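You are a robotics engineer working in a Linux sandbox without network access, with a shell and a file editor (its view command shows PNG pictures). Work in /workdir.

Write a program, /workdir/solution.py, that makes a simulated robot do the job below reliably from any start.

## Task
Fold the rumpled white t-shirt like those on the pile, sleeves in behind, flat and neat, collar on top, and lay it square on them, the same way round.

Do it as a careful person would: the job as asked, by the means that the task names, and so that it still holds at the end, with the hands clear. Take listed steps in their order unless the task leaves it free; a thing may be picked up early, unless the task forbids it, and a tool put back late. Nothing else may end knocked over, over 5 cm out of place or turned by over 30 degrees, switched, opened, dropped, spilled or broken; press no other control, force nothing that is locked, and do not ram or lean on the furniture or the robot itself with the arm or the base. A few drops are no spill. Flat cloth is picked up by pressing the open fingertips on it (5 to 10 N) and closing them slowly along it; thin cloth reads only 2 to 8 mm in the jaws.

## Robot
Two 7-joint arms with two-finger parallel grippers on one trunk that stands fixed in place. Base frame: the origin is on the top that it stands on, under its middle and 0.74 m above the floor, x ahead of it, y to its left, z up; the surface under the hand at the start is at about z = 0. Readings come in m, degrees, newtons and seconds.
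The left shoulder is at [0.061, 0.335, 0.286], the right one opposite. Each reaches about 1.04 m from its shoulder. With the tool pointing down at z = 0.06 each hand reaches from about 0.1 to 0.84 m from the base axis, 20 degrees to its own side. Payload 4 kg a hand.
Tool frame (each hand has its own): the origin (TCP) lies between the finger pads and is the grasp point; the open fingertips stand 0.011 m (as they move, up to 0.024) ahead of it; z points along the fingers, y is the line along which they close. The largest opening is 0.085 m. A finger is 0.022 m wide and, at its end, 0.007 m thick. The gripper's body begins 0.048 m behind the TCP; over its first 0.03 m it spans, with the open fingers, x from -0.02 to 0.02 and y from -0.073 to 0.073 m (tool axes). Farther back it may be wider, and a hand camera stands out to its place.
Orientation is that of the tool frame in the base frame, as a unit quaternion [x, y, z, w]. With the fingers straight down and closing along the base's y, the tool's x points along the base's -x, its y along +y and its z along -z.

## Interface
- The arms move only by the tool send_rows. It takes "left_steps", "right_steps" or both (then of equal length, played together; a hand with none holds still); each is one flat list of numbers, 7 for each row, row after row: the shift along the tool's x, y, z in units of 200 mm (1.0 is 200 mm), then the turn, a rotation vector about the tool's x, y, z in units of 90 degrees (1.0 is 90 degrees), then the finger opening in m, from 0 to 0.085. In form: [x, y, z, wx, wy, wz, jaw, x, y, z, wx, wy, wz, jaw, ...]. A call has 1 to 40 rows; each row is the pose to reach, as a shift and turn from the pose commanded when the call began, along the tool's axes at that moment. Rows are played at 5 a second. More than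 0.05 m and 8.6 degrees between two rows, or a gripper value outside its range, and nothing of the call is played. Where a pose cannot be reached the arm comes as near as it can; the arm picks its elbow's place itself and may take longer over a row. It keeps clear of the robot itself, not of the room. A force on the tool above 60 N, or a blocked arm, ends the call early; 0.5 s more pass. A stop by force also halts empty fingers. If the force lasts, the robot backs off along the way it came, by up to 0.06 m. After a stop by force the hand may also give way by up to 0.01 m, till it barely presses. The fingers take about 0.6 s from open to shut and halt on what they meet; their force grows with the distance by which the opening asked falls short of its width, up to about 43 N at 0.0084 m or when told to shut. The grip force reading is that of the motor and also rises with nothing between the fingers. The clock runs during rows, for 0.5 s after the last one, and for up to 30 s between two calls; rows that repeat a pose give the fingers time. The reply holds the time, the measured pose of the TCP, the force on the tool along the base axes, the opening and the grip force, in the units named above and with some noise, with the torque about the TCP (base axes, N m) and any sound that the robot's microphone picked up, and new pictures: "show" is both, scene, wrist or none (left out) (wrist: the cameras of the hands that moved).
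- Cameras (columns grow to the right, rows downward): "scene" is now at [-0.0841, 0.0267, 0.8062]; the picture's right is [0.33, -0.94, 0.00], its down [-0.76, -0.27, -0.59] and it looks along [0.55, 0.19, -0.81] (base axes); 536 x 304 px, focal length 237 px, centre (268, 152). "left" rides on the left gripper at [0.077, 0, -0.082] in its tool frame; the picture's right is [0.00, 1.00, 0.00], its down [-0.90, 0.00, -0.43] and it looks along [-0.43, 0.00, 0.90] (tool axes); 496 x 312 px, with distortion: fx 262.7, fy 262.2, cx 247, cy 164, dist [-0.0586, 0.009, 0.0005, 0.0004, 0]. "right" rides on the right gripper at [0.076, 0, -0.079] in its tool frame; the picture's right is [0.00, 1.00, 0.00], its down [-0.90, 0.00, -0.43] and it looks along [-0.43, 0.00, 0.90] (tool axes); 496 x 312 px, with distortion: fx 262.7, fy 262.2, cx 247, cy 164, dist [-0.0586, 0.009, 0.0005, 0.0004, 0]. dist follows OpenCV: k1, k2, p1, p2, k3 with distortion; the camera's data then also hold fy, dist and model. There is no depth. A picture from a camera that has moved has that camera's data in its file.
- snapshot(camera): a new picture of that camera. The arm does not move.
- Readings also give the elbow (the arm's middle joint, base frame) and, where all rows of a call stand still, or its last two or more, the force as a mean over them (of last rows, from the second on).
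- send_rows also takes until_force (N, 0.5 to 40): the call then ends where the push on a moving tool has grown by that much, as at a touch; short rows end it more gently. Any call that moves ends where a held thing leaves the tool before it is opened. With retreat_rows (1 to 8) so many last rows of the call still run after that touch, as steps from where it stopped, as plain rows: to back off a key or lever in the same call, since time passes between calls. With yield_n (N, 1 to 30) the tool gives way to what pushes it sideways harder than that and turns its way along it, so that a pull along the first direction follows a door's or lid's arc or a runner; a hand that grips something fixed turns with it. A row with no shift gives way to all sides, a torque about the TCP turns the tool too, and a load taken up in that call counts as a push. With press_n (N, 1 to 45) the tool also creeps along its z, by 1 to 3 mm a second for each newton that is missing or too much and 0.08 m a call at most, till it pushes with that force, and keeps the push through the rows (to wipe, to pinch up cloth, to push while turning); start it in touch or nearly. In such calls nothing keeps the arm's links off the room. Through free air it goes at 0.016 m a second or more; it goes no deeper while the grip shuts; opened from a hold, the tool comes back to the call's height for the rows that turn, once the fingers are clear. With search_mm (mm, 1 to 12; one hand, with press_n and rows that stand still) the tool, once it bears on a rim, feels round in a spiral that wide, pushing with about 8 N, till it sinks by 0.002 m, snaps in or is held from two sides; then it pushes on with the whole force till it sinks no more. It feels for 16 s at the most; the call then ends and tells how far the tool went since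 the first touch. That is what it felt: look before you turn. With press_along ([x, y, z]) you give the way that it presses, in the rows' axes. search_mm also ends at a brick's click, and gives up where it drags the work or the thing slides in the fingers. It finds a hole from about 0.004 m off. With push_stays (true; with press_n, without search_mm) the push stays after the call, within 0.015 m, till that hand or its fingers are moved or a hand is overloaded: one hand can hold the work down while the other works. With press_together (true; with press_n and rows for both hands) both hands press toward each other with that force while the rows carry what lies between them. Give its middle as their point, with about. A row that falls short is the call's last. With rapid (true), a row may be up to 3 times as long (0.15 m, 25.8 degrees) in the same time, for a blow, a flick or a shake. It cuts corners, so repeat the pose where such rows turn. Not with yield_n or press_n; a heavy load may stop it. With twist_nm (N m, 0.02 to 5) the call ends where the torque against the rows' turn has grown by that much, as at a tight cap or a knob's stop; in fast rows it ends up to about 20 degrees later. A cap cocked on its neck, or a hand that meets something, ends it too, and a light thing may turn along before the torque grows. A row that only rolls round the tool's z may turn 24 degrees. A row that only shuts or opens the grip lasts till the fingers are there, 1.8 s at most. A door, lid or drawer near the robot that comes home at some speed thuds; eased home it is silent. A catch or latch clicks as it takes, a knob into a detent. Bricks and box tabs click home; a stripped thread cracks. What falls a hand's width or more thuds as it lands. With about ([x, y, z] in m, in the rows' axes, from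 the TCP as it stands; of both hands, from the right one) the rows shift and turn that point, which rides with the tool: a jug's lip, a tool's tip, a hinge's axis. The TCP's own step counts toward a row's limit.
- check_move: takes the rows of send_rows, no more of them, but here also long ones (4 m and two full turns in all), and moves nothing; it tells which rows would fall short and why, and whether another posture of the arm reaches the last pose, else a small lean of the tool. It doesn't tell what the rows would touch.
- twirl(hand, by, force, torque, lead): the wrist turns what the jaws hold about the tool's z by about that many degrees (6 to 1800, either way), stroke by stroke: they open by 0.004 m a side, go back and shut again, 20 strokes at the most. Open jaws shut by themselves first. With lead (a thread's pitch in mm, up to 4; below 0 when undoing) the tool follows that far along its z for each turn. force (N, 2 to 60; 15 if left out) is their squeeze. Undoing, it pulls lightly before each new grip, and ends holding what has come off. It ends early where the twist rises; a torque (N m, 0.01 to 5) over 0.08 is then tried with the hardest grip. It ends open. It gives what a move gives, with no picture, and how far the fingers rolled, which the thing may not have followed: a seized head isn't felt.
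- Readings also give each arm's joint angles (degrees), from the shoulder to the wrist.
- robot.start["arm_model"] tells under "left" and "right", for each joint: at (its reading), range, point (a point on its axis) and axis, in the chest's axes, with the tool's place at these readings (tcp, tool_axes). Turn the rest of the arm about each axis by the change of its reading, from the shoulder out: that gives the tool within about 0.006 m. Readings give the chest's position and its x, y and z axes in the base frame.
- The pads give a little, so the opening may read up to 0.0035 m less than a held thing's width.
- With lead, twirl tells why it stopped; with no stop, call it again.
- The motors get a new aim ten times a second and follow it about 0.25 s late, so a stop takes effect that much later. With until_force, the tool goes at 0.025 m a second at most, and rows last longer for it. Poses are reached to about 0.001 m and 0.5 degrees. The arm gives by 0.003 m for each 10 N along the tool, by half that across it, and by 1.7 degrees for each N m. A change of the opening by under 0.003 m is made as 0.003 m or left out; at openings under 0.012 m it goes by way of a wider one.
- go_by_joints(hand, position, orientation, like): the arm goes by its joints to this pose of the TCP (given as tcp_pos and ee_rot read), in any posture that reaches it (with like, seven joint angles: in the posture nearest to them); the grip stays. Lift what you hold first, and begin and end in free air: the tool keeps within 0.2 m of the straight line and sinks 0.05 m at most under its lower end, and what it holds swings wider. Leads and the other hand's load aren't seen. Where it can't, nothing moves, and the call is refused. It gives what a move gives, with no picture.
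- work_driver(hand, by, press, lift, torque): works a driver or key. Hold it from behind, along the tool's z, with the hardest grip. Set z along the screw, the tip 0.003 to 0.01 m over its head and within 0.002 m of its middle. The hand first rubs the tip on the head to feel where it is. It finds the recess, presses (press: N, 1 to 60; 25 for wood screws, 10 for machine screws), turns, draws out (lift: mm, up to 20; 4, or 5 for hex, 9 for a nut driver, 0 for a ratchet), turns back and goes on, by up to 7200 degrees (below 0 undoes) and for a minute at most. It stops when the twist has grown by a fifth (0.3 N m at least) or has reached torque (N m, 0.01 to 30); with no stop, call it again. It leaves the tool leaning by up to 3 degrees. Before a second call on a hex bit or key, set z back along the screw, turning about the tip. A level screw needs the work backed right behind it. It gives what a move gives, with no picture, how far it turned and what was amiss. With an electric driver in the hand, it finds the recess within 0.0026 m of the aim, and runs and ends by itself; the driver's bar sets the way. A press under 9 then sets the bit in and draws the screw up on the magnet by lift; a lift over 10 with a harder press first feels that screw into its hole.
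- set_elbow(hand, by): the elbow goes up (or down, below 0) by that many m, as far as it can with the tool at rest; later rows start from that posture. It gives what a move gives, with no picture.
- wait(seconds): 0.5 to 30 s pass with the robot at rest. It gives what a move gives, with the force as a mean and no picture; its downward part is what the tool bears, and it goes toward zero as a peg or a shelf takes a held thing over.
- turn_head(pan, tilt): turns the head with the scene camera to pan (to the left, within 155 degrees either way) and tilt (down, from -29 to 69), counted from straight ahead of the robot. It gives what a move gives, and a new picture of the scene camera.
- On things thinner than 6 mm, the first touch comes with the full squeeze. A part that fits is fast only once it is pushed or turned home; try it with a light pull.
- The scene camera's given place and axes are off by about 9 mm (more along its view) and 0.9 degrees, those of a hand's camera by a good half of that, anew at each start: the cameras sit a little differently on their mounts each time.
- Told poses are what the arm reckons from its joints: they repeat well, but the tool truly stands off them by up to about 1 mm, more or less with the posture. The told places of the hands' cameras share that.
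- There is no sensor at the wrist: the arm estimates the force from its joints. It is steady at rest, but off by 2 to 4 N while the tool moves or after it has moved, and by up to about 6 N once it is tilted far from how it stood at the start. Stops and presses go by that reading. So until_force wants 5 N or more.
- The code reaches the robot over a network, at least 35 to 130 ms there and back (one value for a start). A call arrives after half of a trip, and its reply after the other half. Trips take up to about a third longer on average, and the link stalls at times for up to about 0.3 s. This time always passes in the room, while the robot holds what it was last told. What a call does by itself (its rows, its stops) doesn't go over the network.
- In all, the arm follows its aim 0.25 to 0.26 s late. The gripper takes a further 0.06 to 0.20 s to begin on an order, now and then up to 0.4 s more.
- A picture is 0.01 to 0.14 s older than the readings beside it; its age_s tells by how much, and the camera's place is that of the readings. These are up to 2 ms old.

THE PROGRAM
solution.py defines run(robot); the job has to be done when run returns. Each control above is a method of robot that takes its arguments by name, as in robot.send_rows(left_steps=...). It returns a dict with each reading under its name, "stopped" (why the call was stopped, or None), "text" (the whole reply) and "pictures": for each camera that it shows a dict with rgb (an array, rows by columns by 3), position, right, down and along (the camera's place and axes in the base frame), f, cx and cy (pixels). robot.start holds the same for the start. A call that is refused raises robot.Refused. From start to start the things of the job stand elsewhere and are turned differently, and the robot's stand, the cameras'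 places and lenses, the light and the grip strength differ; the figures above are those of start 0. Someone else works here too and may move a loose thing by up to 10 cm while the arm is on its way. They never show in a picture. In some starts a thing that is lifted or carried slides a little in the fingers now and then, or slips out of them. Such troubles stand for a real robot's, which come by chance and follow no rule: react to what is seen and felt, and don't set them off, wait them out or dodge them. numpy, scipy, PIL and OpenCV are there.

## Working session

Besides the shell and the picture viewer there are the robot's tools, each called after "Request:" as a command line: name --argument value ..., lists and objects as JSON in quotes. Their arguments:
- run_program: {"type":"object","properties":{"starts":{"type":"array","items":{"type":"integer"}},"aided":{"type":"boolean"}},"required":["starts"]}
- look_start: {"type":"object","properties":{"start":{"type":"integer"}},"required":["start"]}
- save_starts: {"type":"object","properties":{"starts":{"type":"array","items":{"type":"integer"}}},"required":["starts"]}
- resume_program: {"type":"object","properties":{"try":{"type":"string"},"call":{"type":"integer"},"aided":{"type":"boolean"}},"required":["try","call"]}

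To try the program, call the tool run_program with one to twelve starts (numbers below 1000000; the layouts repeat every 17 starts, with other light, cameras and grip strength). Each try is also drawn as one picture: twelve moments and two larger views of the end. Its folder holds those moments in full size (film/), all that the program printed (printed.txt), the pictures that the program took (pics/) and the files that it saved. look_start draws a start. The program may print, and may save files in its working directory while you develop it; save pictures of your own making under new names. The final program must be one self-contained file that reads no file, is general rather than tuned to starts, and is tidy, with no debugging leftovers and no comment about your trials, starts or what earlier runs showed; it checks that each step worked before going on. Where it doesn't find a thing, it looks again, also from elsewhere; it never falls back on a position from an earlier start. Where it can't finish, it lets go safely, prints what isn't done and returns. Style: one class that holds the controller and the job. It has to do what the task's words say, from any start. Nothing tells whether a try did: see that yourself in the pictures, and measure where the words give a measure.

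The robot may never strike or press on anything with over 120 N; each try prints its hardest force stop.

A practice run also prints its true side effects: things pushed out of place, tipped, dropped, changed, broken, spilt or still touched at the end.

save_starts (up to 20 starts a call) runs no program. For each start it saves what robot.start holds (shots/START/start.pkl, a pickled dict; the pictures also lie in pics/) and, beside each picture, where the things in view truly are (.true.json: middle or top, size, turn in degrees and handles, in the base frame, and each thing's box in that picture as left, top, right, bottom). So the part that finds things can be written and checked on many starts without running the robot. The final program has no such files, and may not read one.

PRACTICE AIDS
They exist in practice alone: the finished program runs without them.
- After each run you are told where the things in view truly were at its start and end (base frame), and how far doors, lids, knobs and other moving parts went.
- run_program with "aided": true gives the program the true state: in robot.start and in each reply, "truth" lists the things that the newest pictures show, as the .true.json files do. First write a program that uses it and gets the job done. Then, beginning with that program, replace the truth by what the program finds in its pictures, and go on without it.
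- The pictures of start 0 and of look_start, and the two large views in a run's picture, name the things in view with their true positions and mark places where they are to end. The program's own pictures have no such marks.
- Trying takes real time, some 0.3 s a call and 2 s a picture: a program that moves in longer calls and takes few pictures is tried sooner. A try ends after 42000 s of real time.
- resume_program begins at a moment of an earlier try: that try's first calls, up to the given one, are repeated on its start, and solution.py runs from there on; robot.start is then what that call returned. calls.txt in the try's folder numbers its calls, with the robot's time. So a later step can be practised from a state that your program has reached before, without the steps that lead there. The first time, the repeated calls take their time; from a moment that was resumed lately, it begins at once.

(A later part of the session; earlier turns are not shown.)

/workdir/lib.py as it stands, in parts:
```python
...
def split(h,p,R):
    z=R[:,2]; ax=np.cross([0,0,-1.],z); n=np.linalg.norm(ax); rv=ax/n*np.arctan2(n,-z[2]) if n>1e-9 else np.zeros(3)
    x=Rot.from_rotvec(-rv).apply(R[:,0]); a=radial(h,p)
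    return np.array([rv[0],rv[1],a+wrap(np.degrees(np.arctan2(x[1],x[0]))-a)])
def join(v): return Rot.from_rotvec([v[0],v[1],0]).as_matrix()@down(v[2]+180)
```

View /workdir/view/s.png

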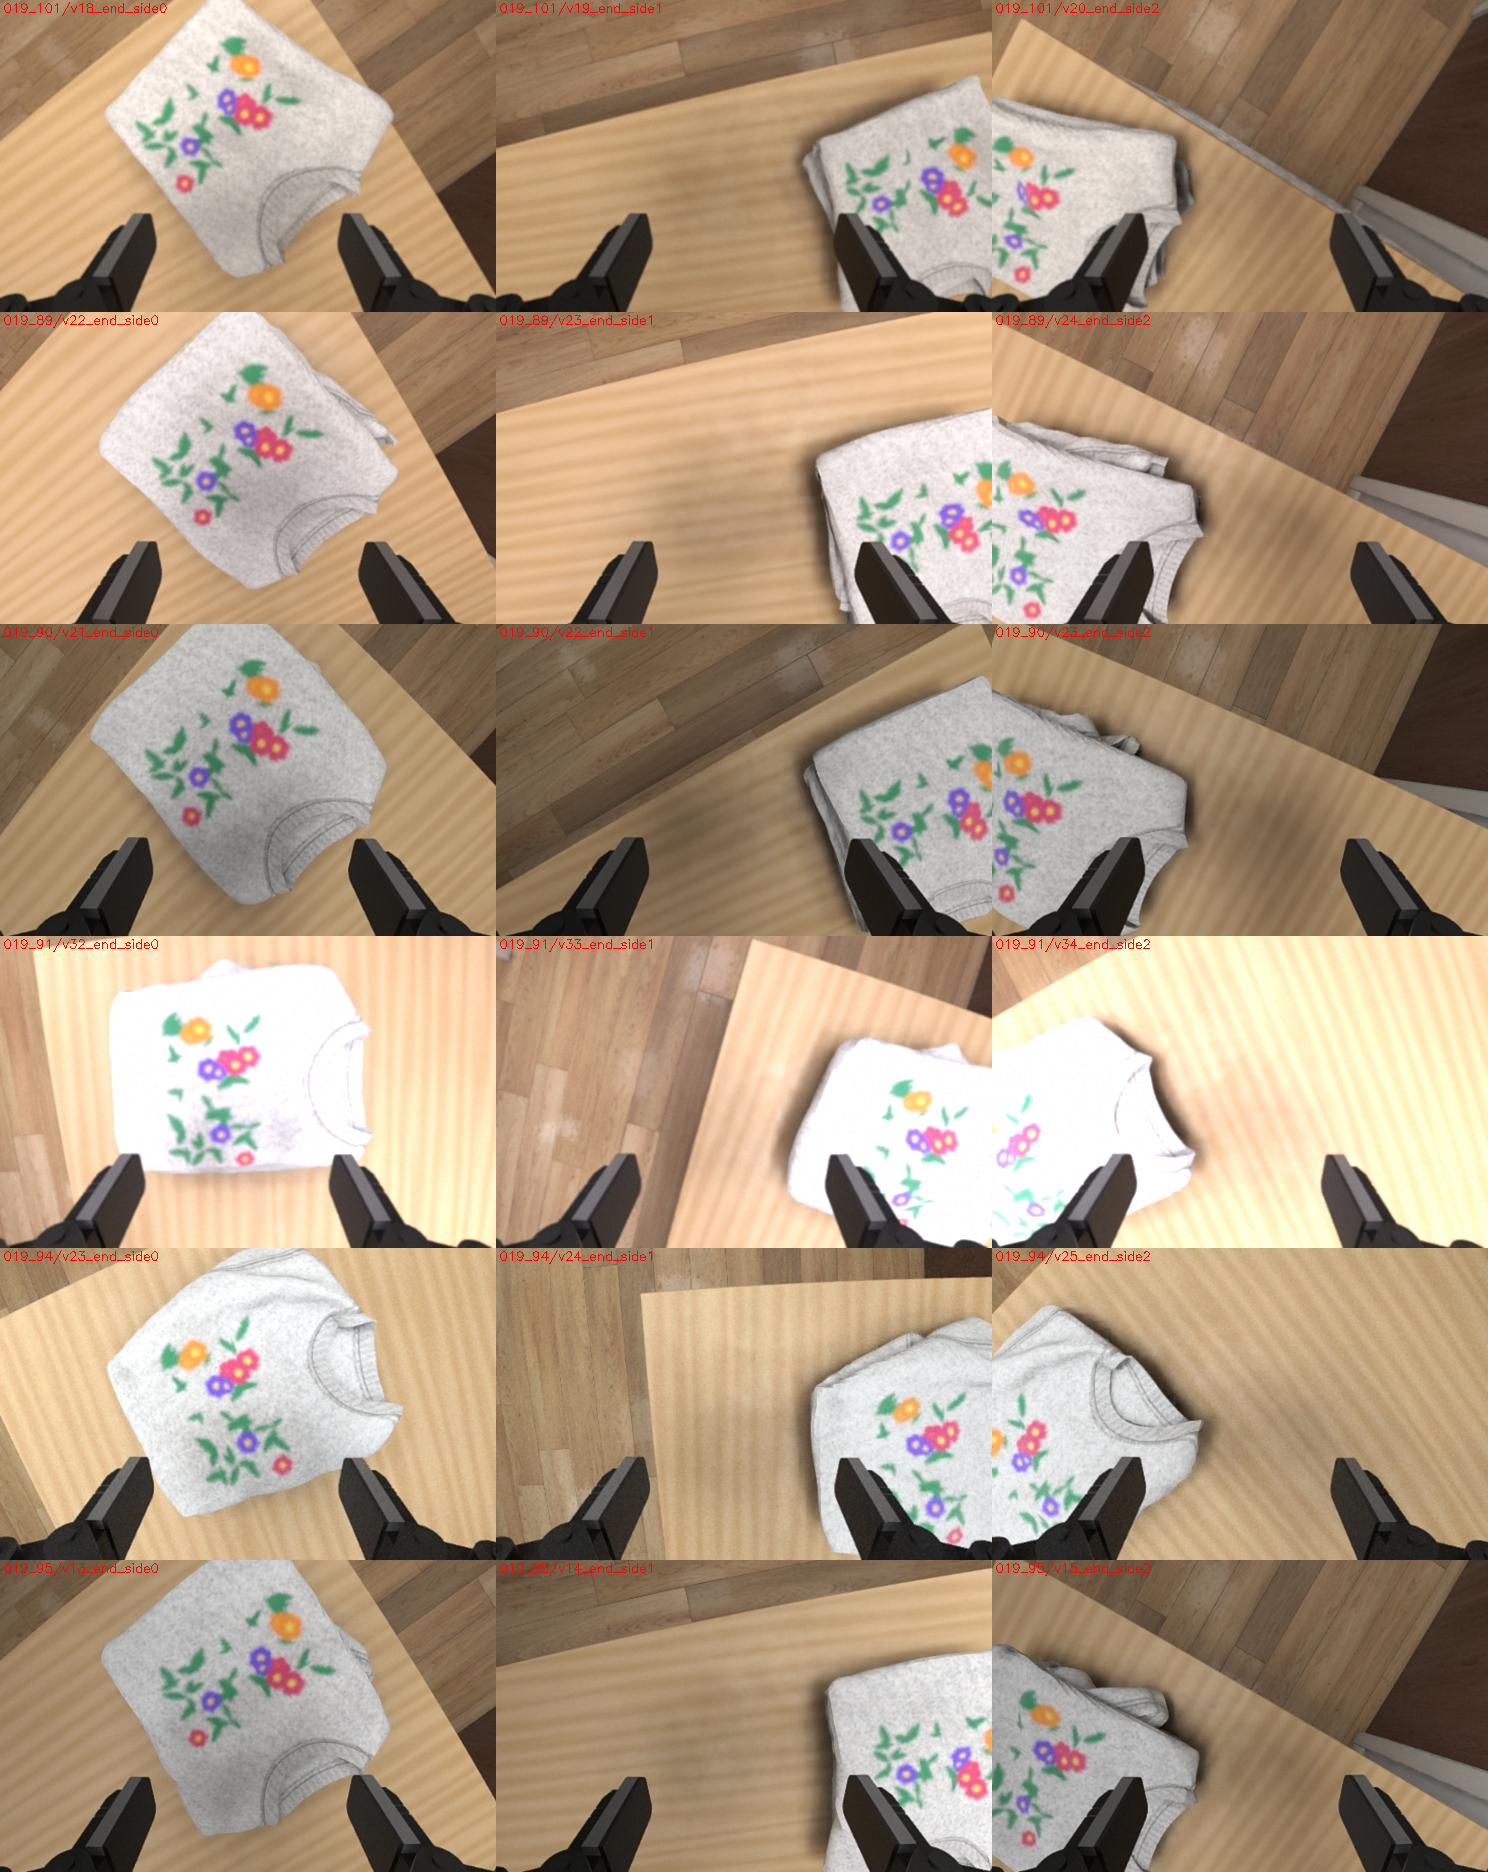

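```bash
cd /workdir; for s in 101 241 85 89 90 91 92 94 95 97; do python - $s <<'E'
import sys,re
s=sys.argv[1]; tot=0; out=[]; n=0
for l in open(f'runs/019_start{s}/log.txt'):
    m=re.match(r'\[(\d+)\] t=([\d.]+) real=(\d+)',l)
    if m: tot+=int(m[3]); n=int(m[1])
    if l.startswith('HANDLE'): out.append(f"{l.split()[1][:7]}@{n}:{tot//60}")
print(s,' '.join(out),'end',tot//60)
E
done; sed -n 255,392p runs/019_start241/log.txt | cut -c1-210; sed -n 120,175p runs/019_start241/calls.txt | cut -c1-120
```

```text
101 draw_ou@45:4 draw_ou@54:10 open_up@65:15 open_up@78:24 lay_fac@91:30 lay_fac@105:37 lay_fac@116:43 fold_si@130:50 fold_si@142:55 fold_in@152:58 carry@164:63 end 71
241 draw_ou@47:4 draw_ou@54:10 open_up@61:15 draw_ou@76:21 open_up@83:27 lay_fac@94:33 fold_si@104:39 fold_si@113:42 fold_in@122:46 carry@156:52 carry@166:59 end 69
85 draw_ou@46:4 draw_ou@68:12 draw_ou@85:13 draw_ou@91:13 draw_ou@103:18 open_up@114:24 draw_ou@126:30 open_up@137:35 draw_ou@151:42 draw_ou@160:43 open_up@171:49 lay_fac@183:54 lay_fac@203:64 lay_fac@220:72 fold_si@234:76 fold_si@247:80 fold_in@259:83 carry@291:88 carry@300:92 end 104
89 draw_ou@48:4 draw_ou@58:11 open_up@68:15 open_up@79:16 open_up@88:17 draw_ou@97:18 open_up@107:23 draw_ou@118:29 open_up@128:34 lay_fac@137:40 lay_fac@150:46 lay_fac@165:55 fold_si@177:59 fold_si@190:63 fold_in@201:67 carry@213:71 end 77
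90 draw_ou@46:4 open_up@57:10 lay_fac@69:15 lay_fac@81:22 lay_fac@97:29 fold_si@115:34 fold_si@127:38 fold_in@138:42 carry@161:47 end 57
91 draw_ou@52:5 draw_ou@66:12 open_up@82:17 draw_ou@98:25 open_up@111:32 lay_fac@124:38 lay_fac@144:48 fold_si@159:54 fold_si@174:58 fold_in@189:62 carry@224:69 end 84
92 draw_ou@50:4 draw_ou@64:11 open_up@79:16 lay_fac@90:22 lay_fac@101:29 lay_fac@115:36 lay_fac@133:44 fold_si@154:52 fold_si@167:56 fold_in@176:59 fold_in@186:62 carry@220:69 carry@229:76 carry@238:80 end 89
94 draw_ou@46:4 draw_ou@69:11 draw_ou@77:12 draw_ou@86:12 draw_ou@92:13 open_up@108:18 lay_fac@119:25 fold_si@139:34 fold_si@152:38 fold_in@164:42 carry@195:49 end 59
95 draw_ou@46:4 draw_ou@56:11 open_up@66:15 lay_fac@76:21 fold_si@90:27 fold_si@103:32 fold_in@114:35 carry@126:40 end 48
97 draw_ou@48:4 draw_ou@55:10 open_up@63:15 lay_fac@77:21 lay_fac@89:27 lay_fac@100:33 fold_si@118:39 fold_si@129:43 fold_in@138:46 carry@165:52 carry@175:59 carry@185:64 end 71
     l [0.543, 0.199, 0.3] F[-1.0, 1.9, 1.2] w0.0302 g0.2 q[15, 27, 0, 72, 0, 80, 0]
[113] t=387.7 real=4 1 move<shoot_from<watch<look
     r [0.358, -0.164, 0.459] F[1.0, -0.1, 0.7] w0.0853 g0.0 q[28, -8, -1, 89, 0, 83, 1]
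LOOK (0.348,-0.139) area 0.109 cut 0
   TRUE {'centre': [0.358, -0.153, 0.006], 'corners': [[0.182, -0.248, 0.007], [0.436, -0.362, 0.012], [0.513, 0.04, 0.012], [0.277, 0.088, 0.012]], 'top_z': 0.037, 'own_corners': [[0.279, 0.089, 0.002], [0.472
sides 0.092 1.000 m0.94 0 (-0.003,-0.003) (0.427,0.058)
HANDLE fold_sides cost 1.7 total 1.7 {'left': ['(0.298,0.059)', 0, '(0.383,0.041)', 0, 0], 'right': ['(0.200,-0.200)', 21, '(0.344,-0.243)', 0, 0]}
[114] t=391.8 real=8 go_by_joints travel<approach<handle<fold_sides
     r [0.199, -0.2, 0.125] F[0.6, 0.4, 1.2] w0.0853 g0.0 q[54, 18, -2, 132, 11, 50, 14]
[115] t=395.1 real=7 go_by_joints travel<approach<handle<fold_sides
     l [0.298, 0.059, 0.124] F[-1.3, 0.7, 1.3] w0.0302 g0.0 q[47, 22, -2, 118, 2, 40, 52]
[116] t=396.4 real=4 1 move<approach<handle<fold_sides
     l [0.298, 0.06, 0.126] F[-1.1, 0.7, 1.0] w0.0302 g0.1 q[46, 22, -2, 118, 1, 40, 52]
     r [0.2, -0.2, 0.125] F[-0.2, -0.2, 1.3] w0.0302 g0.0 q[54, 18, -2, 132, 11, 50, 14]
[118] t=399.0 real=48 10 move<go<pinch<handle
     l [0.298, 0.058, 0.026] F[-3.3, 1.5, 7.7] w0.0025 g15.8 q[47, 36, -2, 123, 3, 22, 50]
     r [0.199, -0.2, 0.029] F[-3.2, -1.2, 12.4] w0.004 g7.3 q[56, 35, 1, 137, 16, 28, 7]
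[119] t=403.0 real=120 14 move<handle<fold_sides<run
     l [0.403, 0.038, 0.123] F[-0.6, 1.6, 0.9] w0.0302 g0.1 q[38, 32, -4, 101, 2, 48, 59]
     r [0.364, -0.249, 0.122] F[1.4, -0.6, -1.6] w0.0299 g0.0 q[5, 19, -12, 126, 7, 37, 56]
[120] t=407.7 real=19 go_by_joints travel<shoot_from<watch<look
     l [0.408, 0.235, 0.3] F[-1.4, 0.4, 0.4] w0.0302 g0.1 q[16, 8, 1, 99, 0, 73, 0]
[121] t=411.2 real=8 go_by_joints travel<shoot_from<watch<look
     r [0.34, -0.145, 0.461] F[1.0, 0.6, -1.2] w0.0299 g0.2 q[29, -7, -4, 86, 0, 86, 1]
[122] t=412.3 real=4 1 move<shoot_from<watch<look
     r [0.34, -0.145, 0.461] F[0.4, 0.9, -0.2] w0.0853 g0.1 q[29, -7, -4, 86, -1, 86, 1]
LOOK (0.385,-0.148) area 0.078 cut 0
   TRUE {'centre': [0.383, -0.158, 0.008], 'corners': [[0.257, -0.319, 0.006], [0.435, -0.362, 0.012], [0.513, 0.04, 0.012], [0.357, 0.075, 0.002]], 'top_z': 0.037, 'own_corners': [[0.409, 0.061, 0.03], [0.47, 
sides 0.092 0.091 m0.95 0 (-0.000,0.001) (0.427,0.058)
HANDLE fold_in_half cost 0.5 total 0.5 {'left': ['(0.363,0.043)', 0, '(0.293,-0.285)', 0, 0], 'right': ['(0.486,0.019)', 10, '(0.416,-0.311)', 0, 10]}
[123] t=418.3 real=13 go_by_joints travel<approach<handle<fold_in_half
     r [0.486, 0.019, 0.124] F[1.3, -0.6, 1.6] w0.0853 g0.0 q[23, 50, -25, 70, 12, 70, -58]
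[124] t=426.4 real=18 go_by_joints travel<approach<handle<fold_in_half
     l [0.362, 0.043, 0.125] F[-2.6, 0.1, -0.3] w0.0302 g0.1 q[41, 28, -3, 107, 2, 45, 147]
[125] t=427.6 real=4 1 move<approach<handle<fold_in_half
     l [0.363, 0.044, 0.125] F[-2.8, 0.7, 0.3] w0.0302 g0.1 q[41, 28, -3, 107, 2, 45, 147]
     r [0.486, 0.018, 0.125] F[1.9, -1.2, -0.4] w0.0302 g0.1 q[23, 50, -25, 70, 12, 70, -57]
[127] t=430.4 real=51 10 move<go<pinch<handle
     l [0.364, 0.042, 0.028] F[-1.6, 2.6, 9.1] w0.0047 g33.1 q[42, 39, -1, 112, 2, 28, 146]
     r [0.486, 0.021, 0.029] F[0.9, 2.3, 2.8] w0.0036 g12.4 q[24, 57, -23, 74, 13, 58, -57]
[128] t=435.0 real=118 18 move<handle<fold_in_half<run
     l [0.286, -0.314, 0.124] F[-1.1, 0.9, 0.5] w0.0302 g0.1 q[69, 62, -4, 36, 3, 81, 121]
     r [0.408, -0.342, 0.124] F[0.6, 0.2, -1.9] w0.0295 g0.0 q[-21, 29, -25, 110, 12, 53, -22]
[129] t=437.4 real=12 go_by_joints travel<shoot_from<watch<pile_has_moved
     r [0.409, -0.422, 0.3] F[-0.2, 0.0, -0.2] w0.0295 g0.0 q[-16, 8, 0, 99, 0, 73, 0]
[130] t=444.2 real=14 go_by_joints travel<shoot_from<watch<pile_has_moved
     l [0.514, 0.117, 0.3] F[0.0, 0.7, 1.2] w0.0302 g0.0 q[25, 27, 0, 73, 0, 80, 0]
[131] t=448.7 real=9 go_by_joints travel<shoot_from<watch<pile_has_moved
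     r [0.229, 0.186, 0.317] F[1.3, -1.8, 0.2] w0.0295 g0.1 q[70, 19, -3, 84, 1, 58, -1]
[132] t=450.0 real=4 1 move<shoot_from<watch<pile_has_moved
     r [0.229, 0.186, 0.317] F[1.4, -1.8, 0.1] w0.085 g0.1 q[70, 19, -3, 84, 1, 58, -1]
pilebox ['pile_has_moved', 'stack'] (0.243,0.233) 2 0.220x0.184 z 0.033 fill 0.93 [([0.246, 0.233, 0.031], -88.0), ([0.257, 0.234, 0.01], -92.0)]
[133] t=453.9 real=7 go_by_joints travel<shoot_from<watch<look
     r [0.376, -0.252, 0.328] F[0.2, 0.9, 1.2] w0.085 g0.1 q[22, -4, 8, 107, 1, 69, -1] UNLIKE [14, -3, 0, 107, 0, 69, 0]
[134] t=454.7 real=2 1 move<shoot_from<watch<look
     r [0.376, -0.252, 0.328] F[0.2, 0.9, 1.2] w0.085 g0.2 q[22, -4, 8, 107, 1, 69, -1]
LOOK (0.364,-0.244) area 0.039 cut 0
   TRUE {'centre': [0.365, -0.238, 0.013], 'corners': [[0.258, -0.322, 0.006], [0.437, -0.361, 0.011], [0.472, -0.162, 0.01], [0.291, -0.127, 0.016]], 'top_z': 0.048, 'own_corners': [[0.305, -0.328, 0.012], [0.
packet 0.222x0.188 fill 0.92 (0.363,-0.245) -100
SLIDE (0.243,0.233) -> (0.408,0.034) loaded False
[135] t=457.7 real=6 go_by_joints travel<shoot_from<watch<pile_has_moved
     l [0.543, 0.2, 0.3] F[0.0, 1.5, 0.5] w0.0302 g0.1 q[15, 27, 0, 73, 0, 80, 0]
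[136] t=460.8 real=6 go_by_joints travel<shoot_from<watch<pile_has_moved
     r [0.229, 0.189, 0.317] F[0.6, -1.0, 1.4] w0.085 g0.0 q[70, 20, -3, 84, 1, 58, -1]
[137] t=461.5 real=2 1 move<shoot_from<watch<pile_has_moved
     r [0.229, 0.189, 0.317] F[0.6, -0.8, 1.4] w0.085 g0.1 q[70, 20, -3, 84, 1, 58, -1]
pilebox ['pile_has_moved', 'slide_pile'] (0.243,0.233) 2 0.218x0.184 z 0.033 fill 0.93 [([0.246, 0.233, 0.031], -88.0), ([0.257, 0.234, 0.01], -92.0)]
PUSH ['right'] cost 1.9 [('(0.240,0.366)', -6), ('(0.244,0.175)', 0)]
[138] t=465.9 real=9 go_by_joints travel<approach<push_pile<slide_pile
     l [0.414, 0.683, 0.3] F[-0.9, 0.5, 0.9] w0.0302 g0.1 q[-45, 27, 1, 73, 0, 80, 0]
[139] t=468.4 real=5 go_by_joints travel<approach<push_pile<slide_pile
     r [0.239, 0.366, 0.169] F[1.6, -0.3, 1.4] w0.085 g0.0 q[73, 56, -2, 43, -2, 70, 18]
[140] t=469.1 real=2 1 move<approach<push_pile<slide_pile
     r [0.241, 0.365, 0.171] F[1.1, 0.2, 0.5] w0.0853 g0.1 q[73, 56, -2, 44, -2, 69, 18]
[142] t=470.6 real=3 4 move<push_pile<slide_pile<stack
     r [0.24, 0.368, 0.021] F[1.2, -0.5, 0.1] w0.0853 g0.0 q[74, 69, -1, 42, -1, 63, 17]
[143] t=473.5 real=12 12 move<push_pile<slide_pile<stack
     r [0.245, 0.174, 0.019] F[2.1, 2.6, 2.0] w0.085 g0.1 q[69, 50, -1, 87, 1, 43, 22]
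[144] t=475.2 real=4 5 move<push_pile<slide_pile<stack
     r [0.243, 0.196, 0.17] F[0.7, -0.3, 0.0] w0.085 g0.1 q[71, 40, 0, 74, 0, 66, 22]
[145] t=478.4 real=7 go_by_joints travel<shoot_from<watch<pile_has_moved
     r [0.227, 0.027, 0.318] F[0.8, -1.3, 1.5] w0.0853 g0.0 q[64, -1, 0, 109, 0, 53, 0]
[146] t=479.2 real=2 1 move<shoot_from<watch<pile_has_moved
     r [0.227, 0.027, 0.317] F[0.6, -1.4, 2.1] w0.085 g0.0 q[64, -1, 0, 109, 0, 53, 0]
pilebox ['pile_has_moved', 'slide_pile'] (0.249,0.070) 4 0.220x0.183 z 0.033 fill 0.92 [([0.252, 0.07, 0.031], -87.0), ([0.263, 0.071, 0.01], -91.0)]
PUSH ['right'] cost 0.2 [('(0.098,0.088)', 0), ('(0.285,0.057)', 0)]
[147] t=485.2 real=12 go_by_joints travel<approach<push_pile<slide_pile
     r [0.097, 0.089, 0.17] F[0.2, -0.8, -0.2] w0.085 g0.1 q[84, 24, 0, 104, 0, 52, -85]
[148] t=485.9 real=3 1 move<approach<push_pile<slide_pile
     r [0.098, 0.089, 0.17] F[0.1, -0.3, -0.5] w0.085 g0.0 q[84, 24, 0, 103, 0, 53, -86]
[150] t=487.3 real=3 4 move<push_pile<slide_pile<stack
     r [0.099, 0.089, 0.019] F[0.7, 0.9, -0.5] w0.0853 g0.0 q[84, 40, 0, 112, 0, 28, -86]
[151] t=490.3 real=13 12 move<push_pile<slide_pile<stack
     r [0.285, 0.056, 0.019] F[-1.2, 0.8, 1.4] w0.085 g0.0 q[58, 42, -2, 106, 3, 31, -64]
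[152] t=492.0 real=5 5 move<push_pile<slide_pile<stack
     r [0.266, 0.061, 0.17] F[-0.3, -2.2, 0.4] w0.085 g0.0 q[60, 26, -3, 99, 2, 54, -65]
[153] t=496.9 real=11 go_by_joints travel<shoot_from<watch<pile_has_moved
     r [0.376, 0.003, 0.318] F[0.1, -0.4, 1.2] w0.085 g0.1 q[44, 8, -3, 99, 0, 54, 0]
[154] t=497.6 real=3 1 move<shoot_from<watch<pile_has_moved
     r [0.376, 0.003, 0.317] F[0.2, -0.4, 1.3] w0.085 g0.0 q[44, 8, -3, 99, 0, 54, 0]
pilebox ['pile_has_moved', 'slide_pile'] (0.404,0.038) 3 0.218x0.184 z 0.033 fill 0.93 [([0.408, 0.037, 0.031], -88.0), ([0.411, 0.041, 0.01], -91.0)]
SLID True (0.404,0.038) 3
[155] t=500.5 real=6 go_by_joints travel<shoot_from<watch<look
     r [0.374, -0.241, 0.327] F[0.1, -1.2, 3.1] w0.085 g0.1 q[16, -4, 0, 107, 0, 68, 1]
[156] t=501.3 real=3 1 move<shoot_from<watch<look
     r [0.374, -0.24, 0.327] F[0.2, -1.2, 3.0] w0.085 g0.0 q[16, -4, 0, 107, 0, 68, 0]
LOOK (0.364,-0.243) area 0.039 cut 0
   TRUE {'centre': [0.365, -0.238, 0.013], 'corners': [[0.258, -0.322, 0.006], [0.437, -0.361, 0.011], [0.472, -0.162, 0.01], [0.291, -0.127, 0.016]], 'top_z': 0.048, 'own_corners': [[0.305, -0.328, 0.012], [0.
packet 0.221x0.188 fill 0.93 (0.363,-0.245) -100
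HANDLE carry cost 2.0 total 4.0 {'right': ['(0.440,-0.175)', 14, '(0.307,-0.033)', -76, 13], 'left': ['(0.315,-0.152)', 14, '(0.300,0.099)', -76, 13]}
[157] t=506.5 real=11 go_by_joints travel<approach<handle<carry
     l [0.34, 0.253, 0.18] F[0.4, -0.6, 1.3] w0.0302 g0.0 q[14, 8, -2, 125, 1, 47, -1]
[158] t=508.8 real=5 go_by_joints travel<approach<handle<carry
     r [0.44, -0.175, 0.18] F[0.5, -2.0, 3.6] w0.085 g0.1 q[22, 22, 0, 104, 0, 54, -32]
[159] t=514.3 real=12 go_by_joints travel<approach<handle<carry
     l [0.314, -0.152, 0.18] F[-0.5, 1.1, 1.1] w0.0302 g0.0 q[79, 32, 2, 97, 38, 46, -93]
[160] t=515.5 real=4 1 move<approach<handle<carry
     l [0.315, -0.152, 0.181] F[-0.9, 0.7, 0.8] w0.0364 g0.1 q[78, 32, 2, 97, 38, 46, -93]
     r [0.441, -0.176, 0.18] F[0.1, 0.1, 2.1] w0.036 g0.0 q[22, 22, 1, 104, 0, 54, -33]
[162] t=518.6 real=98 12 move<go<pinch<handle
     l [0.316, -0.152, 0.033] F[-0.3, 3.5, 8.3] w0.0076 g24.9 q[64, 46, -7, 95, 30, 35, -82]
     r [0.441, -0.173, 0.033] F[0.9, 1.7, 11.0] w0.0047 g32.8 q[15, 44, -3, 100, -6, 48, -23]
[163] t=526.5 real=238 34 move<handle<carry<stack
     l [0.287, 0.098, 0.176] F[0.4, 0.4, 0.8] w0.0356 g0.0 q[-20, 19, -67, 127, 14, 36, 32]
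     r [0.294, -0.034, 0.176] F[0.9, -0.9, -1.7] w0.0356 g0.2 q[4, 15, -32, 130, -40, 27, -86]
[164] t=532.2 real=12 go_by_joints travel<shoot_from<watch<overhang
     r [0.387, -0.481, 0.3] F[-0.3, -0.1, 1.7] w0.0356 g0.1 q[-26, 8, -1, 99, 0, 73, 0]
[165] t=536.0 real=9 go_by_joints travel<shoot_from<watch<overhang
     l [0.369, 0.068, 0.318] F[-2.0, 1.2, 2.0] w0.036 g0.1 q[31, 1, -9, 107, 0, 53, 0] UNLIKE [40, 1, 0, 107, 0, 53, 0]
[166] t=537.3 real=4 1 move<shoot_from<watch<overhang
     l [0.368, 0.068, 0.318] F[-2.3, 1.3, 1.8] w0.085 g0.1 q[31, 1, -9, 107, 0, 53, 0]
box ['overhang', 'square_up'] (0.399,0.025) 6 0.232x0.216 z 0.050 fill 0.88 [([0.404, 0.037, 0.031], -88.0), ([0.408, 0.042, 0.01], -90.0)]
   TRUE {'centre': [0.392, 0.03, 0.055], 'corners': [[0.29, 0.118, 0.058], [0.294, -0.058, 0.057], [0.508, -0.062, 0.048], [0.489, 0.139, 0.04]], 'top_z': 0.076, 'own_corners': [[0.45, 0.096, 0.059], [0.462, -0
OVERHANG [[0.014, 0.003], [0.029, 0.007]]
HANDLE carry cost 0.3 total 0.3 {'left': ['(0.307,0.070)', 0, '(0.300,0.099)', 0, 0], 'right': ['(0.313,-0.058)', 13, '(0.307,-0.033)', 0, 13]}
[167] t=545.8 real=18 go_by_joints travel<approach<handle<carry
     l [0.308, 0.069, 0.18] F[-1.8, 0.7, 0.3] w0.085 g0.0 q[47, 16, 1, 113, 0, 50, -138]
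[168] t=552.1 real=14 go_by_joints travel<approach<handle<carry
120 407.7 s go_by_joints
121 411.2 s go_by_joints
122 412.3 s send_rows
123 418.3 s go_by_joints
124 426.4 s go_by_joints
125 427.6 s send_rows
126 427.7 s check_move
127 430.4 s send_rows
128 435.0 s send_rows
129 437.4 s go_by_joints
130 444.2 s go_by_joints
131 448.7 s go_by_joints
132 450.0 s send_rows
133 453.9 s go_by_joints
134 454.7 s send_rows
135 457.7 s go_by_joints
136 460.8 s go_by_joints
137 461.5 s send_rows
138 465.9 s go_by_joints
139 468.4 s go_by_joints
140 469.1 s send_rows
141 469.2 s check_move
142 470.6 s send_rows
143 473.5 s send_rows
144 475.2 s send_rows
145 478.4 s go_by_joints
146 479.2 s send_rows
147 485.2 s go_by_joints
148 485.9 s send_rows
149 486.0 s check_move
150 487.3 s send_rows
151 490.3 s send_rows
152 492.0 s send_rows
153 496.9 s go_by_joints
154 497.6 s send_rows
155 500.5 s go_by_joints
156 501.3 s send_rows
157 506.5 s go_by_joints
158 508.8 s go_by_joints
159 514.3 s go_by_joints
160 515.5 s send_rows
161 515.6 s check_move
162 518.6 s send_rows
163 526.5 s send_rows
164 532.2 s go_by_joints
165 536.0 s go_by_joints
166 537.3 s send_rows
167 545.8 s go_by_joints
168 552.1 s go_by_joints
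169 553.4 s send_rows
170 553.5 s check_move
171 556.3 s send_rows
172 562.8 s send_rows
173 570.0 s go_by_joints
174 577.6 s go_by_joints
175 579.7 s go_by_joints
```

```bash
cd /workdir; grep -h REFUSED runs/019_start*/log.txt | cut -c1-250 | sort | uniq -c | sort -rn | head -50; cat tools/refused.py; for s in 85 94 99 86 241; do grep -m1 "^edges" runs/019_start$s/log.txt; done
```

```text
     29   REFUSED go_by_joints it found no way there; nothing moved [0.03 0.03 0.3 ] [95.  8. -0. 99. -0. 73. -0.]
      3   REFUSED go_by_joints it found no way there; nothing moved [-0.03  0.02  0.3 ] [105.   8.  -0.  99.  -0.  73.  -0.]
      1   REFUSED go_by_joints it found no way there; nothing moved [0.06 0.24 0.2 ] [90. 29. -0. 92. -0. 40.  0.]
      1   REFUSED go_by_joints it found no way there; nothing moved [ 0.03 -0.03  0.3 ] [95.  8.  0. 99.  0. 73. -0.]
import sys,re; sys.path[:0]=['/workdir/tools']
from rp import *
np.set_printoptions(linewidth=200,suppress=True)
run=sys.argv[1]
for d in sorted(glob.glob(f'runs/{run}_*')):
    k=int(d.split('start')[1]); L=open(d+'/log.txt').read().split('\n'); q={h:None for h in HANDS}; last=None; pend=[]
    for i,l in enumerate(L):
        m=re.match(r'     ([lr]) .*? q(\[.*?\])',l)
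        if m:
            h={'l':'left','r':'right'}[m[1]]; new=eval(m[2])
            if 'go_by' in L[i-1] and any(p==h for p in pend): print('      then',h,q[h],'->',new,'other',q[OTHER[h]],L[i-1].split()[4][7:30]); pend=[]
            q[h]=new
        if 'REFUSED' in l:
            h=re.search(r'the (\w+) hand',L[i+1])[1]; key=(h,tuple(np.round(np.array((q['left'] or [0])+(q['right'] or [0]))/5)))
            ctx=[x for x in L[max(0,i-3):i] if x.startswith(('HANDLE','   audit'))]
            if key!=last: print(k,'REF',h,q[h],'other',q[OTHER[h]],[c[:90] for c in ctx][-1:])
            last=key; pend=[h]
edges [(46, 1.0, False), (136, 0.27, False), (-134, 0.74, True), (-44, 0.53, True)]
edges [(44, 0.975, False), (134, 0.26, False), (-136, 0.725, True), (-46, 0.52, True)]
edges [(44, 0.925, False), (134, 0.315, False), (-136, 0.79, True), (-46, 0.485, True)]
edges [(46, 0.695, False), (136, 0.275, False), (-134, 1.035, True), (-44, 0.53, True)]
edges [(0, 0.71, True), (90, 0.39, False), (180, 0.075, False), (-90, 1.2, True)]
```

```bash
cd /workdir; grep -B7 -A4 REFUSED runs/019_start99/log.txt | cut -c1-200 | head -120; grep -B6 -A3 "STOP=" runs/019_start8[56]/log.txt | grep -v "TRUE" | cut -c14-260 | grep -v "feel_pile" | tail -70
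```

```text
[2] t=5.3 real=4 turn_head pan_round<find_table<survey<run
[3] t=8.6 real=8 turn_head pan_round<find_table<survey<run
[4] t=10.5 real=4 turn_head pan_round<find_table<survey<run
[5] t=12.3 real=4 turn_head pan_round<find_table<survey<run
edges [(44, 0.925, False), (134, 0.315, False), (-136, 0.79, True), (-46, 0.485, True)]
   audit ['travel', 'shoot_from', 'watch']: left 0.0@0 right 2.2@24 clash 0.0@0 of 25
   audit ['travel', 'shoot_from', 'watch']: left 0.0@0 right 2.2@0 clash 0.0@0 of 25
  REFUSED go_by_joints it found no way there; nothing moved [0.03 0.03 0.3 ] [95.  8. -0. 99. -0. 73. -0.]
trying again: the right hand cannot get there: it found no way there; nothing moved
[7] t=14.8 real=2 2 move<let_go<recovering<survey
     l [0.39, 0.598, 0.329] F[-0.1, 0.1, -0.2] w0.0851 g0.0 q[-28, 16, 15, 84, -4, 81, -136]
[8] t=15.8 real=2 2 move<let_go<recovering<survey
--
   TRUE {'centre': [0.326, 0.342, 0.024], 'corners': [[0.354, 0.468, 0.012], [0.226, 0.304, 0.011], [0.319, 0.224, 0.002], [0.433, 0.401, 0.027]], 'top_z': 0.068, 'own_corners': [[0.347, 0.364, 0.001]
flat m0.28 e11.8 shainf (0.011,0.458) 0
crease m0.46 e8.7 [1.76 0.01]
pairs 
HANDLE draw_out cost 0.9 total -7.0 {'left': ['(0.345,0.432)', 0, '(0.390,0.350)', 35, 0]}
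   audit ['travel', 'approach', 'handle']: left 0.0@0 right 2.2@24 clash 0.0@0 of 25
   audit ['travel', 'approach', 'handle']: left 0.0@0 right 2.2@0 clash 0.0@0 of 25
  REFUSED go_by_joints it found no way there; nothing moved [0.03 0.03 0.3 ] [95.  8. -0. 99. -0. 73. -0.]
trying again: the right hand cannot get there: it found no way there; nothing moved
[51] t=143.5 real=2 2 move<let_go<recovering<spread_out
     l [0.38, 0.362, 0.47] F[1.9, 0.9, 0.4] w0.0847 g0.0 q[-8, -2, -2, 79, 0, 97, 0]
[52] t=144.5 real=2 2 move<let_go<recovering<spread_out
--
   TRUE {'centre': [0.326, 0.342, 0.024], 'corners': [[0.354, 0.468, 0.012], [0.226, 0.304, 0.011], [0.319, 0.224, 0.002], [0.433, 0.401, 0.027]], 'top_z': 0.068, 'own_corners': [[0.347, 0.364, 0.001]
flat m0.30 e11.9 shainf (0.126,0.607) -70
crease m0.49 e8.7 [ 0.96 -0.  ]
pairs 
HANDLE draw_out cost 0.7 total -8.0 {'left': ['(0.350,0.437)', 0, '(0.347,0.333)', 32, 10]}
   audit ['travel', 'approach', 'handle']: left 0.0@0 right 2.2@24 clash 0.0@0 of 25
   audit ['travel', 'approach', 'handle']: left 0.0@0 right 2.2@0 clash 0.0@0 of 25
  REFUSED go_by_joints it found no way there; nothing moved [0.03 0.03 0.3 ] [95.  8. -0. 99. -0. 73. -0.]
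trying again: the right hand cannot get there: it found no way there; nothing moved
[57] t=155.3 real=3 2 move<let_go<recovering<spread_out
     l [0.348, 0.739, 0.3] F[1.3, -1.5, 1.2] w0.0847 g0.1 q[-54, 27, 2, 73, -1, 80, 1]
[58] t=156.3 real=3 2 move<let_go<recovering<spread_out
--
   audit ['travel', 'shoot_from', 'watch']: left 0.0@0 right 8.1@0 clash 0.0@0 of 25
   audit ['travel', 'shoot_from', 'watch']: left 0.0@0 right 2.8@24 clash 0.0@0 of 25
   audit ['travel', 'shoot_from', 'watch']: left 0.0@0 right 2.8@0 clash 0.0@0 of 25
[80] t=226.3 real=26 go_by_joints travel<shoot_from<watch<look
     l [0.407, 0.236, 0.3] F[0.9, -1.1, 0.5] w0.0304 g0.0 q[12, 8, -4, 99, 1, 73, -1]
[81] t=229.4 real=8 go_by_joints travel<shoot_from<watch<look
     r [0.188, 0.153, 0.3] F[0.1, 0.3, -0.1] w0.0851 g0.0 q[74, 27, -2, 73, 1, 80, -1]
  REFUSED go_by_joints it found no way there; nothing moved [0.03 0.03 0.3 ] [95.  8. -0. 99. -0. 73. -0.]
trying again: the right hand cannot get there: it found no way there; nothing moved
[83] t=230.7 real=3 2 move<let_go<recovering<spread_out
     l [0.407, 0.236, 0.3] F[0.9, -1.2, 0.4] w0.0504 g0.0 q[12, 8, -4, 99, 1, 73, -1]
[84] t=231.7 real=3 2 move<let_go<recovering<spread_out
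     r [0.188, 0.153, 0.3] F[0.2, 0.2, -0.2] w0.0851 g0.0 q[74, 27, -2, 73, 1, 80, -1]
   audit ['travel', 'shoot_from', 'watch']: left 0.0@0 right 2.8@24 clash 0.0@0 of 25
   audit ['travel', 'shoot_from', 'watch']: left 0.0@0 right 2.8@0 clash 0.0@0 of 25
  REFUSED go_by_joints it found no way there; nothing moved [0.03 0.03 0.3 ] [95.  8. -0. 99. -0. 73. -0.]
trying again: the right hand cannot get there: it found no way there; nothing moved
[86] t=233.4 real=2 2 move<let_go<recovering<spread_out
     l [0.407, 0.236, 0.3] F[0.8, -1.2, 0.3] w0.0504 g0.1 q[12, 8, -4, 99, 1, 73, -1]
[87] t=234.4 real=2 2 move<let_go<recovering<spread_out
     r [0.188, 0.153, 0.3] F[0.2, 0.2, -0.1] w0.0851 g0.0 q[74, 27, -2, 73, 1, 80, -1]
   audit ['travel', 'shoot_from', 'watch']: left 0.0@0 right 2.8@24 clash 0.0@0 of 25
   audit ['travel', 'shoot_from', 'watch']: left 0.0@0 right 2.8@0 clash 0.0@0 of 25
  REFUSED go_by_joints it found no way there; nothing moved [0.03 0.03 0.3 ] [95.  8. -0. 99. -0. 73. -0.]
trying again: the right hand cannot get there: it found no way there; nothing moved
[89] t=236.1 real=3 2 move<let_go<recovering<spread_out
     l [0.407, 0.236, 0.3] F[0.9, -1.1, 0.5] w0.0504 g0.1 q[12, 8, -4, 99, 1, 73, -1]
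[90] t=237.1 real=2 2 move<let_go<recovering<spread_out
     r [0.188, 0.153, 0.3] F[0.1, 0.1, -0.1] w0.0851 g0.1 q[74, 27, -2, 73, 1, 80, -1]
   audit ['travel', 'shoot_from', 'watch']: left 0.0@0 right 2.8@24 clash 0.0@0 of 25
   audit ['travel', 'shoot_from', 'watch']: left 0.0@0 right 2.8@0 clash 0.0@0 of 25
  REFUSED go_by_joints it found no way there; nothing moved [0.03 0.03 0.3 ] [95.  8. -0. 99. -0. 73. -0.]
trying again: the right hand cannot get there: it found no way there; nothing moved
[92] t=238.8 real=2 2 move<let_go<recovering<spread_out
     l [0.407, 0.236, 0.3] F[0.9, -1.1, 0.3] w0.0504 g0.2 q[12, 8, -4, 99, 1, 73, -1]
[93] t=239.8 real=3 2 move<let_go<recovering<spread_out
     r [0.188, 0.153, 0.3] F[0.2, 0.1, 0.0] w0.0851 g0.0 q[74, 27, -2, 73, 1, 80, -1]
   audit ['travel', 'shoot_from', 'watch']: left 0.0@0 right 2.8@24 clash 0.0@0 of 25
   audit ['travel', 'shoot_from', 'watch']: left 0.0@0 right 2.8@0 clash 0.0@0 of 25
  REFUSED go_by_joints it found no way there; nothing moved [0.03 0.03 0.3 ] [95.  8. -0. 99. -0. 73. -0.]
trying again: the right hand cannot get there: it found no way there; nothing moved
[95] t=241.6 real=2 2 move<let_go<recovering<spread_out
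     l [0.407, 0.236, 0.3] F[0.9, -1.2, 0.3] w0.0504 g0.0 q[12, 8, -4, 99, 1, 73, -1]
[96] t=242.6 real=3 2 move<let_go<recovering<spread_out
     r [0.188, 0.153, 0.3] F[0.1, 0.1, -0.2] w0.0851 g0.1 q[74, 27, -2, 73, 1, 80, -1]
   audit ['travel', 'shoot_from', 'watch']: left 0.0@0 right 2.8@24 clash 0.0@0 of 25
   audit ['travel', 'shoot_from', 'watch']: left 0.0@0 right 2.8@0 clash 0.0@0 of 25
  REFUSED go_by_joints it found no way there; nothing moved [0.03 0.03 0.3 ] [95.  8. -0. 99. -0. 73. -0.]
trying again: the right hand cannot get there: it found no way there; nothing moved
[98] t=244.3 real=2 2 move<let_go<recovering<spread_out
     l [0.407, 0.236, 0.3] F[1.0, -1.1, 0.4] w0.0504 g0.0 q[12, 8, -4, 99, 1, 73, -1]
[99] t=245.4 real=2 2 move<let_go<recovering<spread_out
--
[157] t=442.9 real=4 1 move<shoot_from<watch<look
     r [0.355, 0.101, 0.462] F[-0.9, 0.4, -0.8] w0.0851 g0.0 q[55, 21, -1, 53, 0, 93, 0]
   audit ['travel', 'shoot_from', 'watch']: left 0.0@0 right 2.8@24 clash 0.0@0 of 25
   audit ['travel', 'shoot_from', 'watch']: left 0.0@0 right 2.8@0 clash 0.0@0 of 25
   audit ['travel', 'shoot_from', 'watch']: left 0.0@0 right 2.8@0 clash 0.0@0 of 25
[158] t=445.5 real=7 go_by_joints travel<shoot_from<watch<look
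     r [0.188, 0.153, 0.3] F[-0.3, 0.0, 0.0] w0.0851 g0.2 q[74, 27, -2, 73, 1, 80, -1]
  REFUSED go_by_joints it found no way there; nothing moved [0.03 0.03 0.3 ] [95.  8. -0. 99. -0. 73. -0.]
trying again: the right hand cannot get there: it found no way there; nothing moved
[160] t=446.8 real=3 2 move<let_go<recovering<spread_out
     l [0.558, 0.372, 0.301] F[-1.1, 0.0, 0.3] w0.0495 g0.1 q[-6, 27, -2, 73, 0, 80, 0]
[161] t=447.8 real=2 2 move<let_go<recovering<spread_out
--
     r [0.354, 0.1, 0.462] F[-0.4, 0.6, 0.3] w0.0851 g0.0 q[55, 21, -1, 54, 0, 93, 0]
[163] t=452.6 real=5 1 move<shoot_from<watch<look
     r [0.355, 0.1, 0.463] F[-0.7, 0.6, 0.1] w0.0851 g0.0 q[55, 21, -1, 53, 0, 93, 0]
   audit ['travel', 'shoot_from', 'watch']: left 0.0@0 right 2.8@24 clash 0.0@0 of 25
   audit ['travel', 'shoot_from', 'watch']: left 0.3@18 right 2.8@0 clash 0.0@0 of 25
[164] t=455.9 real=8 go_by_joints travel<shoot_from<watch<look
     r [0.188, 0.154, 0.3] F[-0.4, 0.1, -0.1] w0.0851 g0.2 q[74, 27, -2, 73, 1, 80, -1]
  REFUSED go_by_joints it found no way there; nothing moved [0.03 0.03 0.3 ] [95.  8. -0. 99. -0. 73. -0.]
trying again: the right hand cannot get there: it found no way there; nothing moved
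[166] t=457.1 real=3 2 move<let_go<recovering<spread_out
     l [0.558, 0.372, 0.3] F[-1.1, 0.0, 0.5] w0.0495 g0.0 q[-6, 27, -2, 73, 0, 80, 0]
[167] t=458.8 real=4 2 move<let_go<recovering<spread_out
--
[170] t=465.6 real=5 1 move<shoot_from<watch<look
     r [0.354, 0.101, 0.463] F[-0.6, 0.1, -0.1] w0.0851 g0.0 q[55, 21, -1, 53, 1, 93, 0]
t85/log.txt-     l [0.502, 0.672, 0.17] F[0.4, -0.5, 0.6] w0.0853 g0.0 q[-37, 40, 2, 74, -1, 66, -51]
t85/log.txt-     l [0.501, 0.672, 0.17] F[0.8, 0.5, -0.9] w0.0 g24.1 q[-37, 40, 2, 74, -1, 66, -51]
t85/log.txt-     l [0.502, 0.671, 0.07] F[1.5, 0.4, -1.2] w0.0 g24.4 q[-36, 47, 2, 80, -2, 52, -51]
t85/log.txt-     l [0.502, 0.672, 0.062] F[-0.1, -0.4, 2.1] w0.0 g20.0 q[-36, 48, 2, 81, -2, 51, -51]
t85/log.txt-     l [0.502, 0.672, 0.17] F[2.5, 1.0, -1.2] w0.0 g24.3 q[-36, 40, 3, 74, -2, 66, -50]

t85/log.txt-   audit ['travel', 'approach', 'handle']: left 0.0@0 right 298.3@16 clash 0.0@0 of 25
t85/log.txt-   audit ['travel', 'approach', 'handle']: left 0.0@0 right 5.1@0 clash 0.0@0 of 25
t85/log.txt-[152] t=435.3 real=10 go_by_joints travel<approach<handle<draw_out
t85/log.txt-     r [0.134, -0.05, 0.18] F[1.7, 0.1, -1.5] w0.0853 g0.0 q[74, 8, 0, 124, 0, 48, 0]
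t85/log.txt-[153] t=436.9 real=3 go_by_joints travel<approach<handle<draw_out
t85/log.txt-     l [0.414, -0.024, 0.3] F[-0.2, -0.2, 1.5] w0.0853 g0.2 q[45, 27, 0, 72, 0, 81, 0]
t85/log.txt:[154] t=441.7 real=10 go_by_joints travel<approach<handle<draw_out STOP=stopped (right hand): the arm was blocked (forearm on something outside); the commanded pose is now the measured one
t85/log.txt-     r [0.243, -0.398, 0.163] F[1.3, 0.5, 0.0] w0.0853 g0.0 q[-12, 8, 4, 132, 4, 53, 44] UNLIKE [-105, 8, 0, 125, 0, 47, 0]
t85/log.txt-trying again: the right hand was held up: stopped (right hand): the arm was blocked (forearm on something outside); the commanded pose is now the measured one
t85/log.txt-   audit ['let_go', 'recovering', 'spread_out']: left 0.0@0 right 54.1@0 clash 0.0@0 of 2

t86/log.txt-     l [0.323, 0.427, 0.17] F[0.6, -0.6, -0.3] w0.0851 g0.1 q[-19, 8, 1, 127, 0, 45, 66]
t86/log.txt-     l [0.322, 0.426, 0.17] F[0.5, -1.0, -0.5] w0.0 g34.4 q[-19, 8, 1, 127, 0, 45, 66]
t86/log.txt-     l [0.322, 0.427, 0.088] F[0.8, -0.9, 1.0] w0.0 g35.0 q[-8, 23, 4, 131, 12, 32, 46]
t86/log.txt-     l [0.322, 0.427, 0.063] F[0.9, -0.7, 3.3] w0.0 g32.2 q[-8, 27, 5, 132, 13, 28, 45]
t86/log.txt-     l [0.322, 0.426, 0.17] F[0.3, -1.2, -1.0] w0.0 g34.3 q[-21, 8, -1, 128, 0, 44, 65]

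t86/log.txt-   audit ['travel', 'approach', 'handle']: left 0.0@0 right 280.2@16 clash 0.0@0 of 25
t86/log.txt-   audit ['travel', 'approach', 'handle']: left 0.0@24 right 4.0@0 clash 0.0@0 of 25
t86/log.txt-[192] t=676.8 real=11 go_by_joints travel<approach<handle<draw_out
t86/log.txt-     r [0.134, -0.05, 0.18] F[-2.1, -0.7, 1.0] w0.0851 g0.0 q[75, 8, 0, 124, 0, 48, 0]
t86/log.txt-[193] t=678.9 real=4 go_by_joints travel<approach<handle<draw_out
t86/log.txt-     l [0.412, -0.025, 0.301] F[0.0, -0.5, -0.1] w0.0851 g0.2 q[45, 27, -1, 72, 0, 81, -1]
t86/log.txt:[194] t=683.7 real=10 go_by_joints travel<approach<handle<draw_out STOP=stopped (right hand): the arm was blocked; the commanded pose is now the measured one
t86/log.txt-     r [0.264, -0.323, 0.193] F[-0.8, -2.3, -0.6] w0.0851 g0.1 q[-15, 7, -6, 126, -8, 62, 3] UNLIKE [-105, 8, 0, 125, 0, 47, 0]
t86/log.txt-trying again: the right hand was held up: stopped (right hand): the arm was blocked; the commanded pose is now the measured one
t86/log.txt-   audit ['let_go', 'recovering', 'spread_out']: left 0.0@0 right 47.4@0 clash 0.0@0 of 2

t86/log.txt-   audit ['travel', 'approach', 'handle']: left 0.0@0 right 280.2@16 clash 0.0@0 of 25
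t86/log.txt-   audit ['travel', 'approach', 'handle']: left 0.0@0 right 4.0@0 clash 0.0@0 of 25
t86/log.txt-[280] t=986.7 real=8 go_by_joints travel<approach<handle<draw_out
t86/log.txt-     r [0.134, -0.05, 0.18] F[-1.0, -2.2, 1.4] w0.0851 g0.0 q[75, 8, 0, 125, 0, 47, 0]
t86/log.txt-[281] t=988.1 real=2 go_by_joints travel<approach<handle<draw_out
t86/log.txt-     l [0.413, -0.025, 0.299] F[0.0, -1.5, -0.7] w0.0851 g0.1 q[44, 27, -1, 73, 0, 80, 0]
t86/log.txt:[282] t=993.2 real=9 go_by_joints travel<approach<handle<draw_out STOP=stopped (right hand): the force on the tool passed its limit at 60 N (the readings are from after the stop); the commanded pose is now the measured one
t86/log.txt-     r [0.226, -0.428, 0.177] F[-1.2, -1.5, 0.5] w0.0851 g0.0 q[-17, 5, -7, 133, 16, 56, 4] UNLIKE [-105, 8, 0, 125, 0, 47, 0]
t86/log.txt-trying again: the right hand was held up: stopped (right hand): the force on the tool passed its limit at 60 N (the readings are from after the stop); the commanded pose is now the measured one
t86/log.txt-   audit ['let_go', 'recovering', 'spread_out']: left 0.0@0 right 35.3@0 clash 0.0@0 of 2
```

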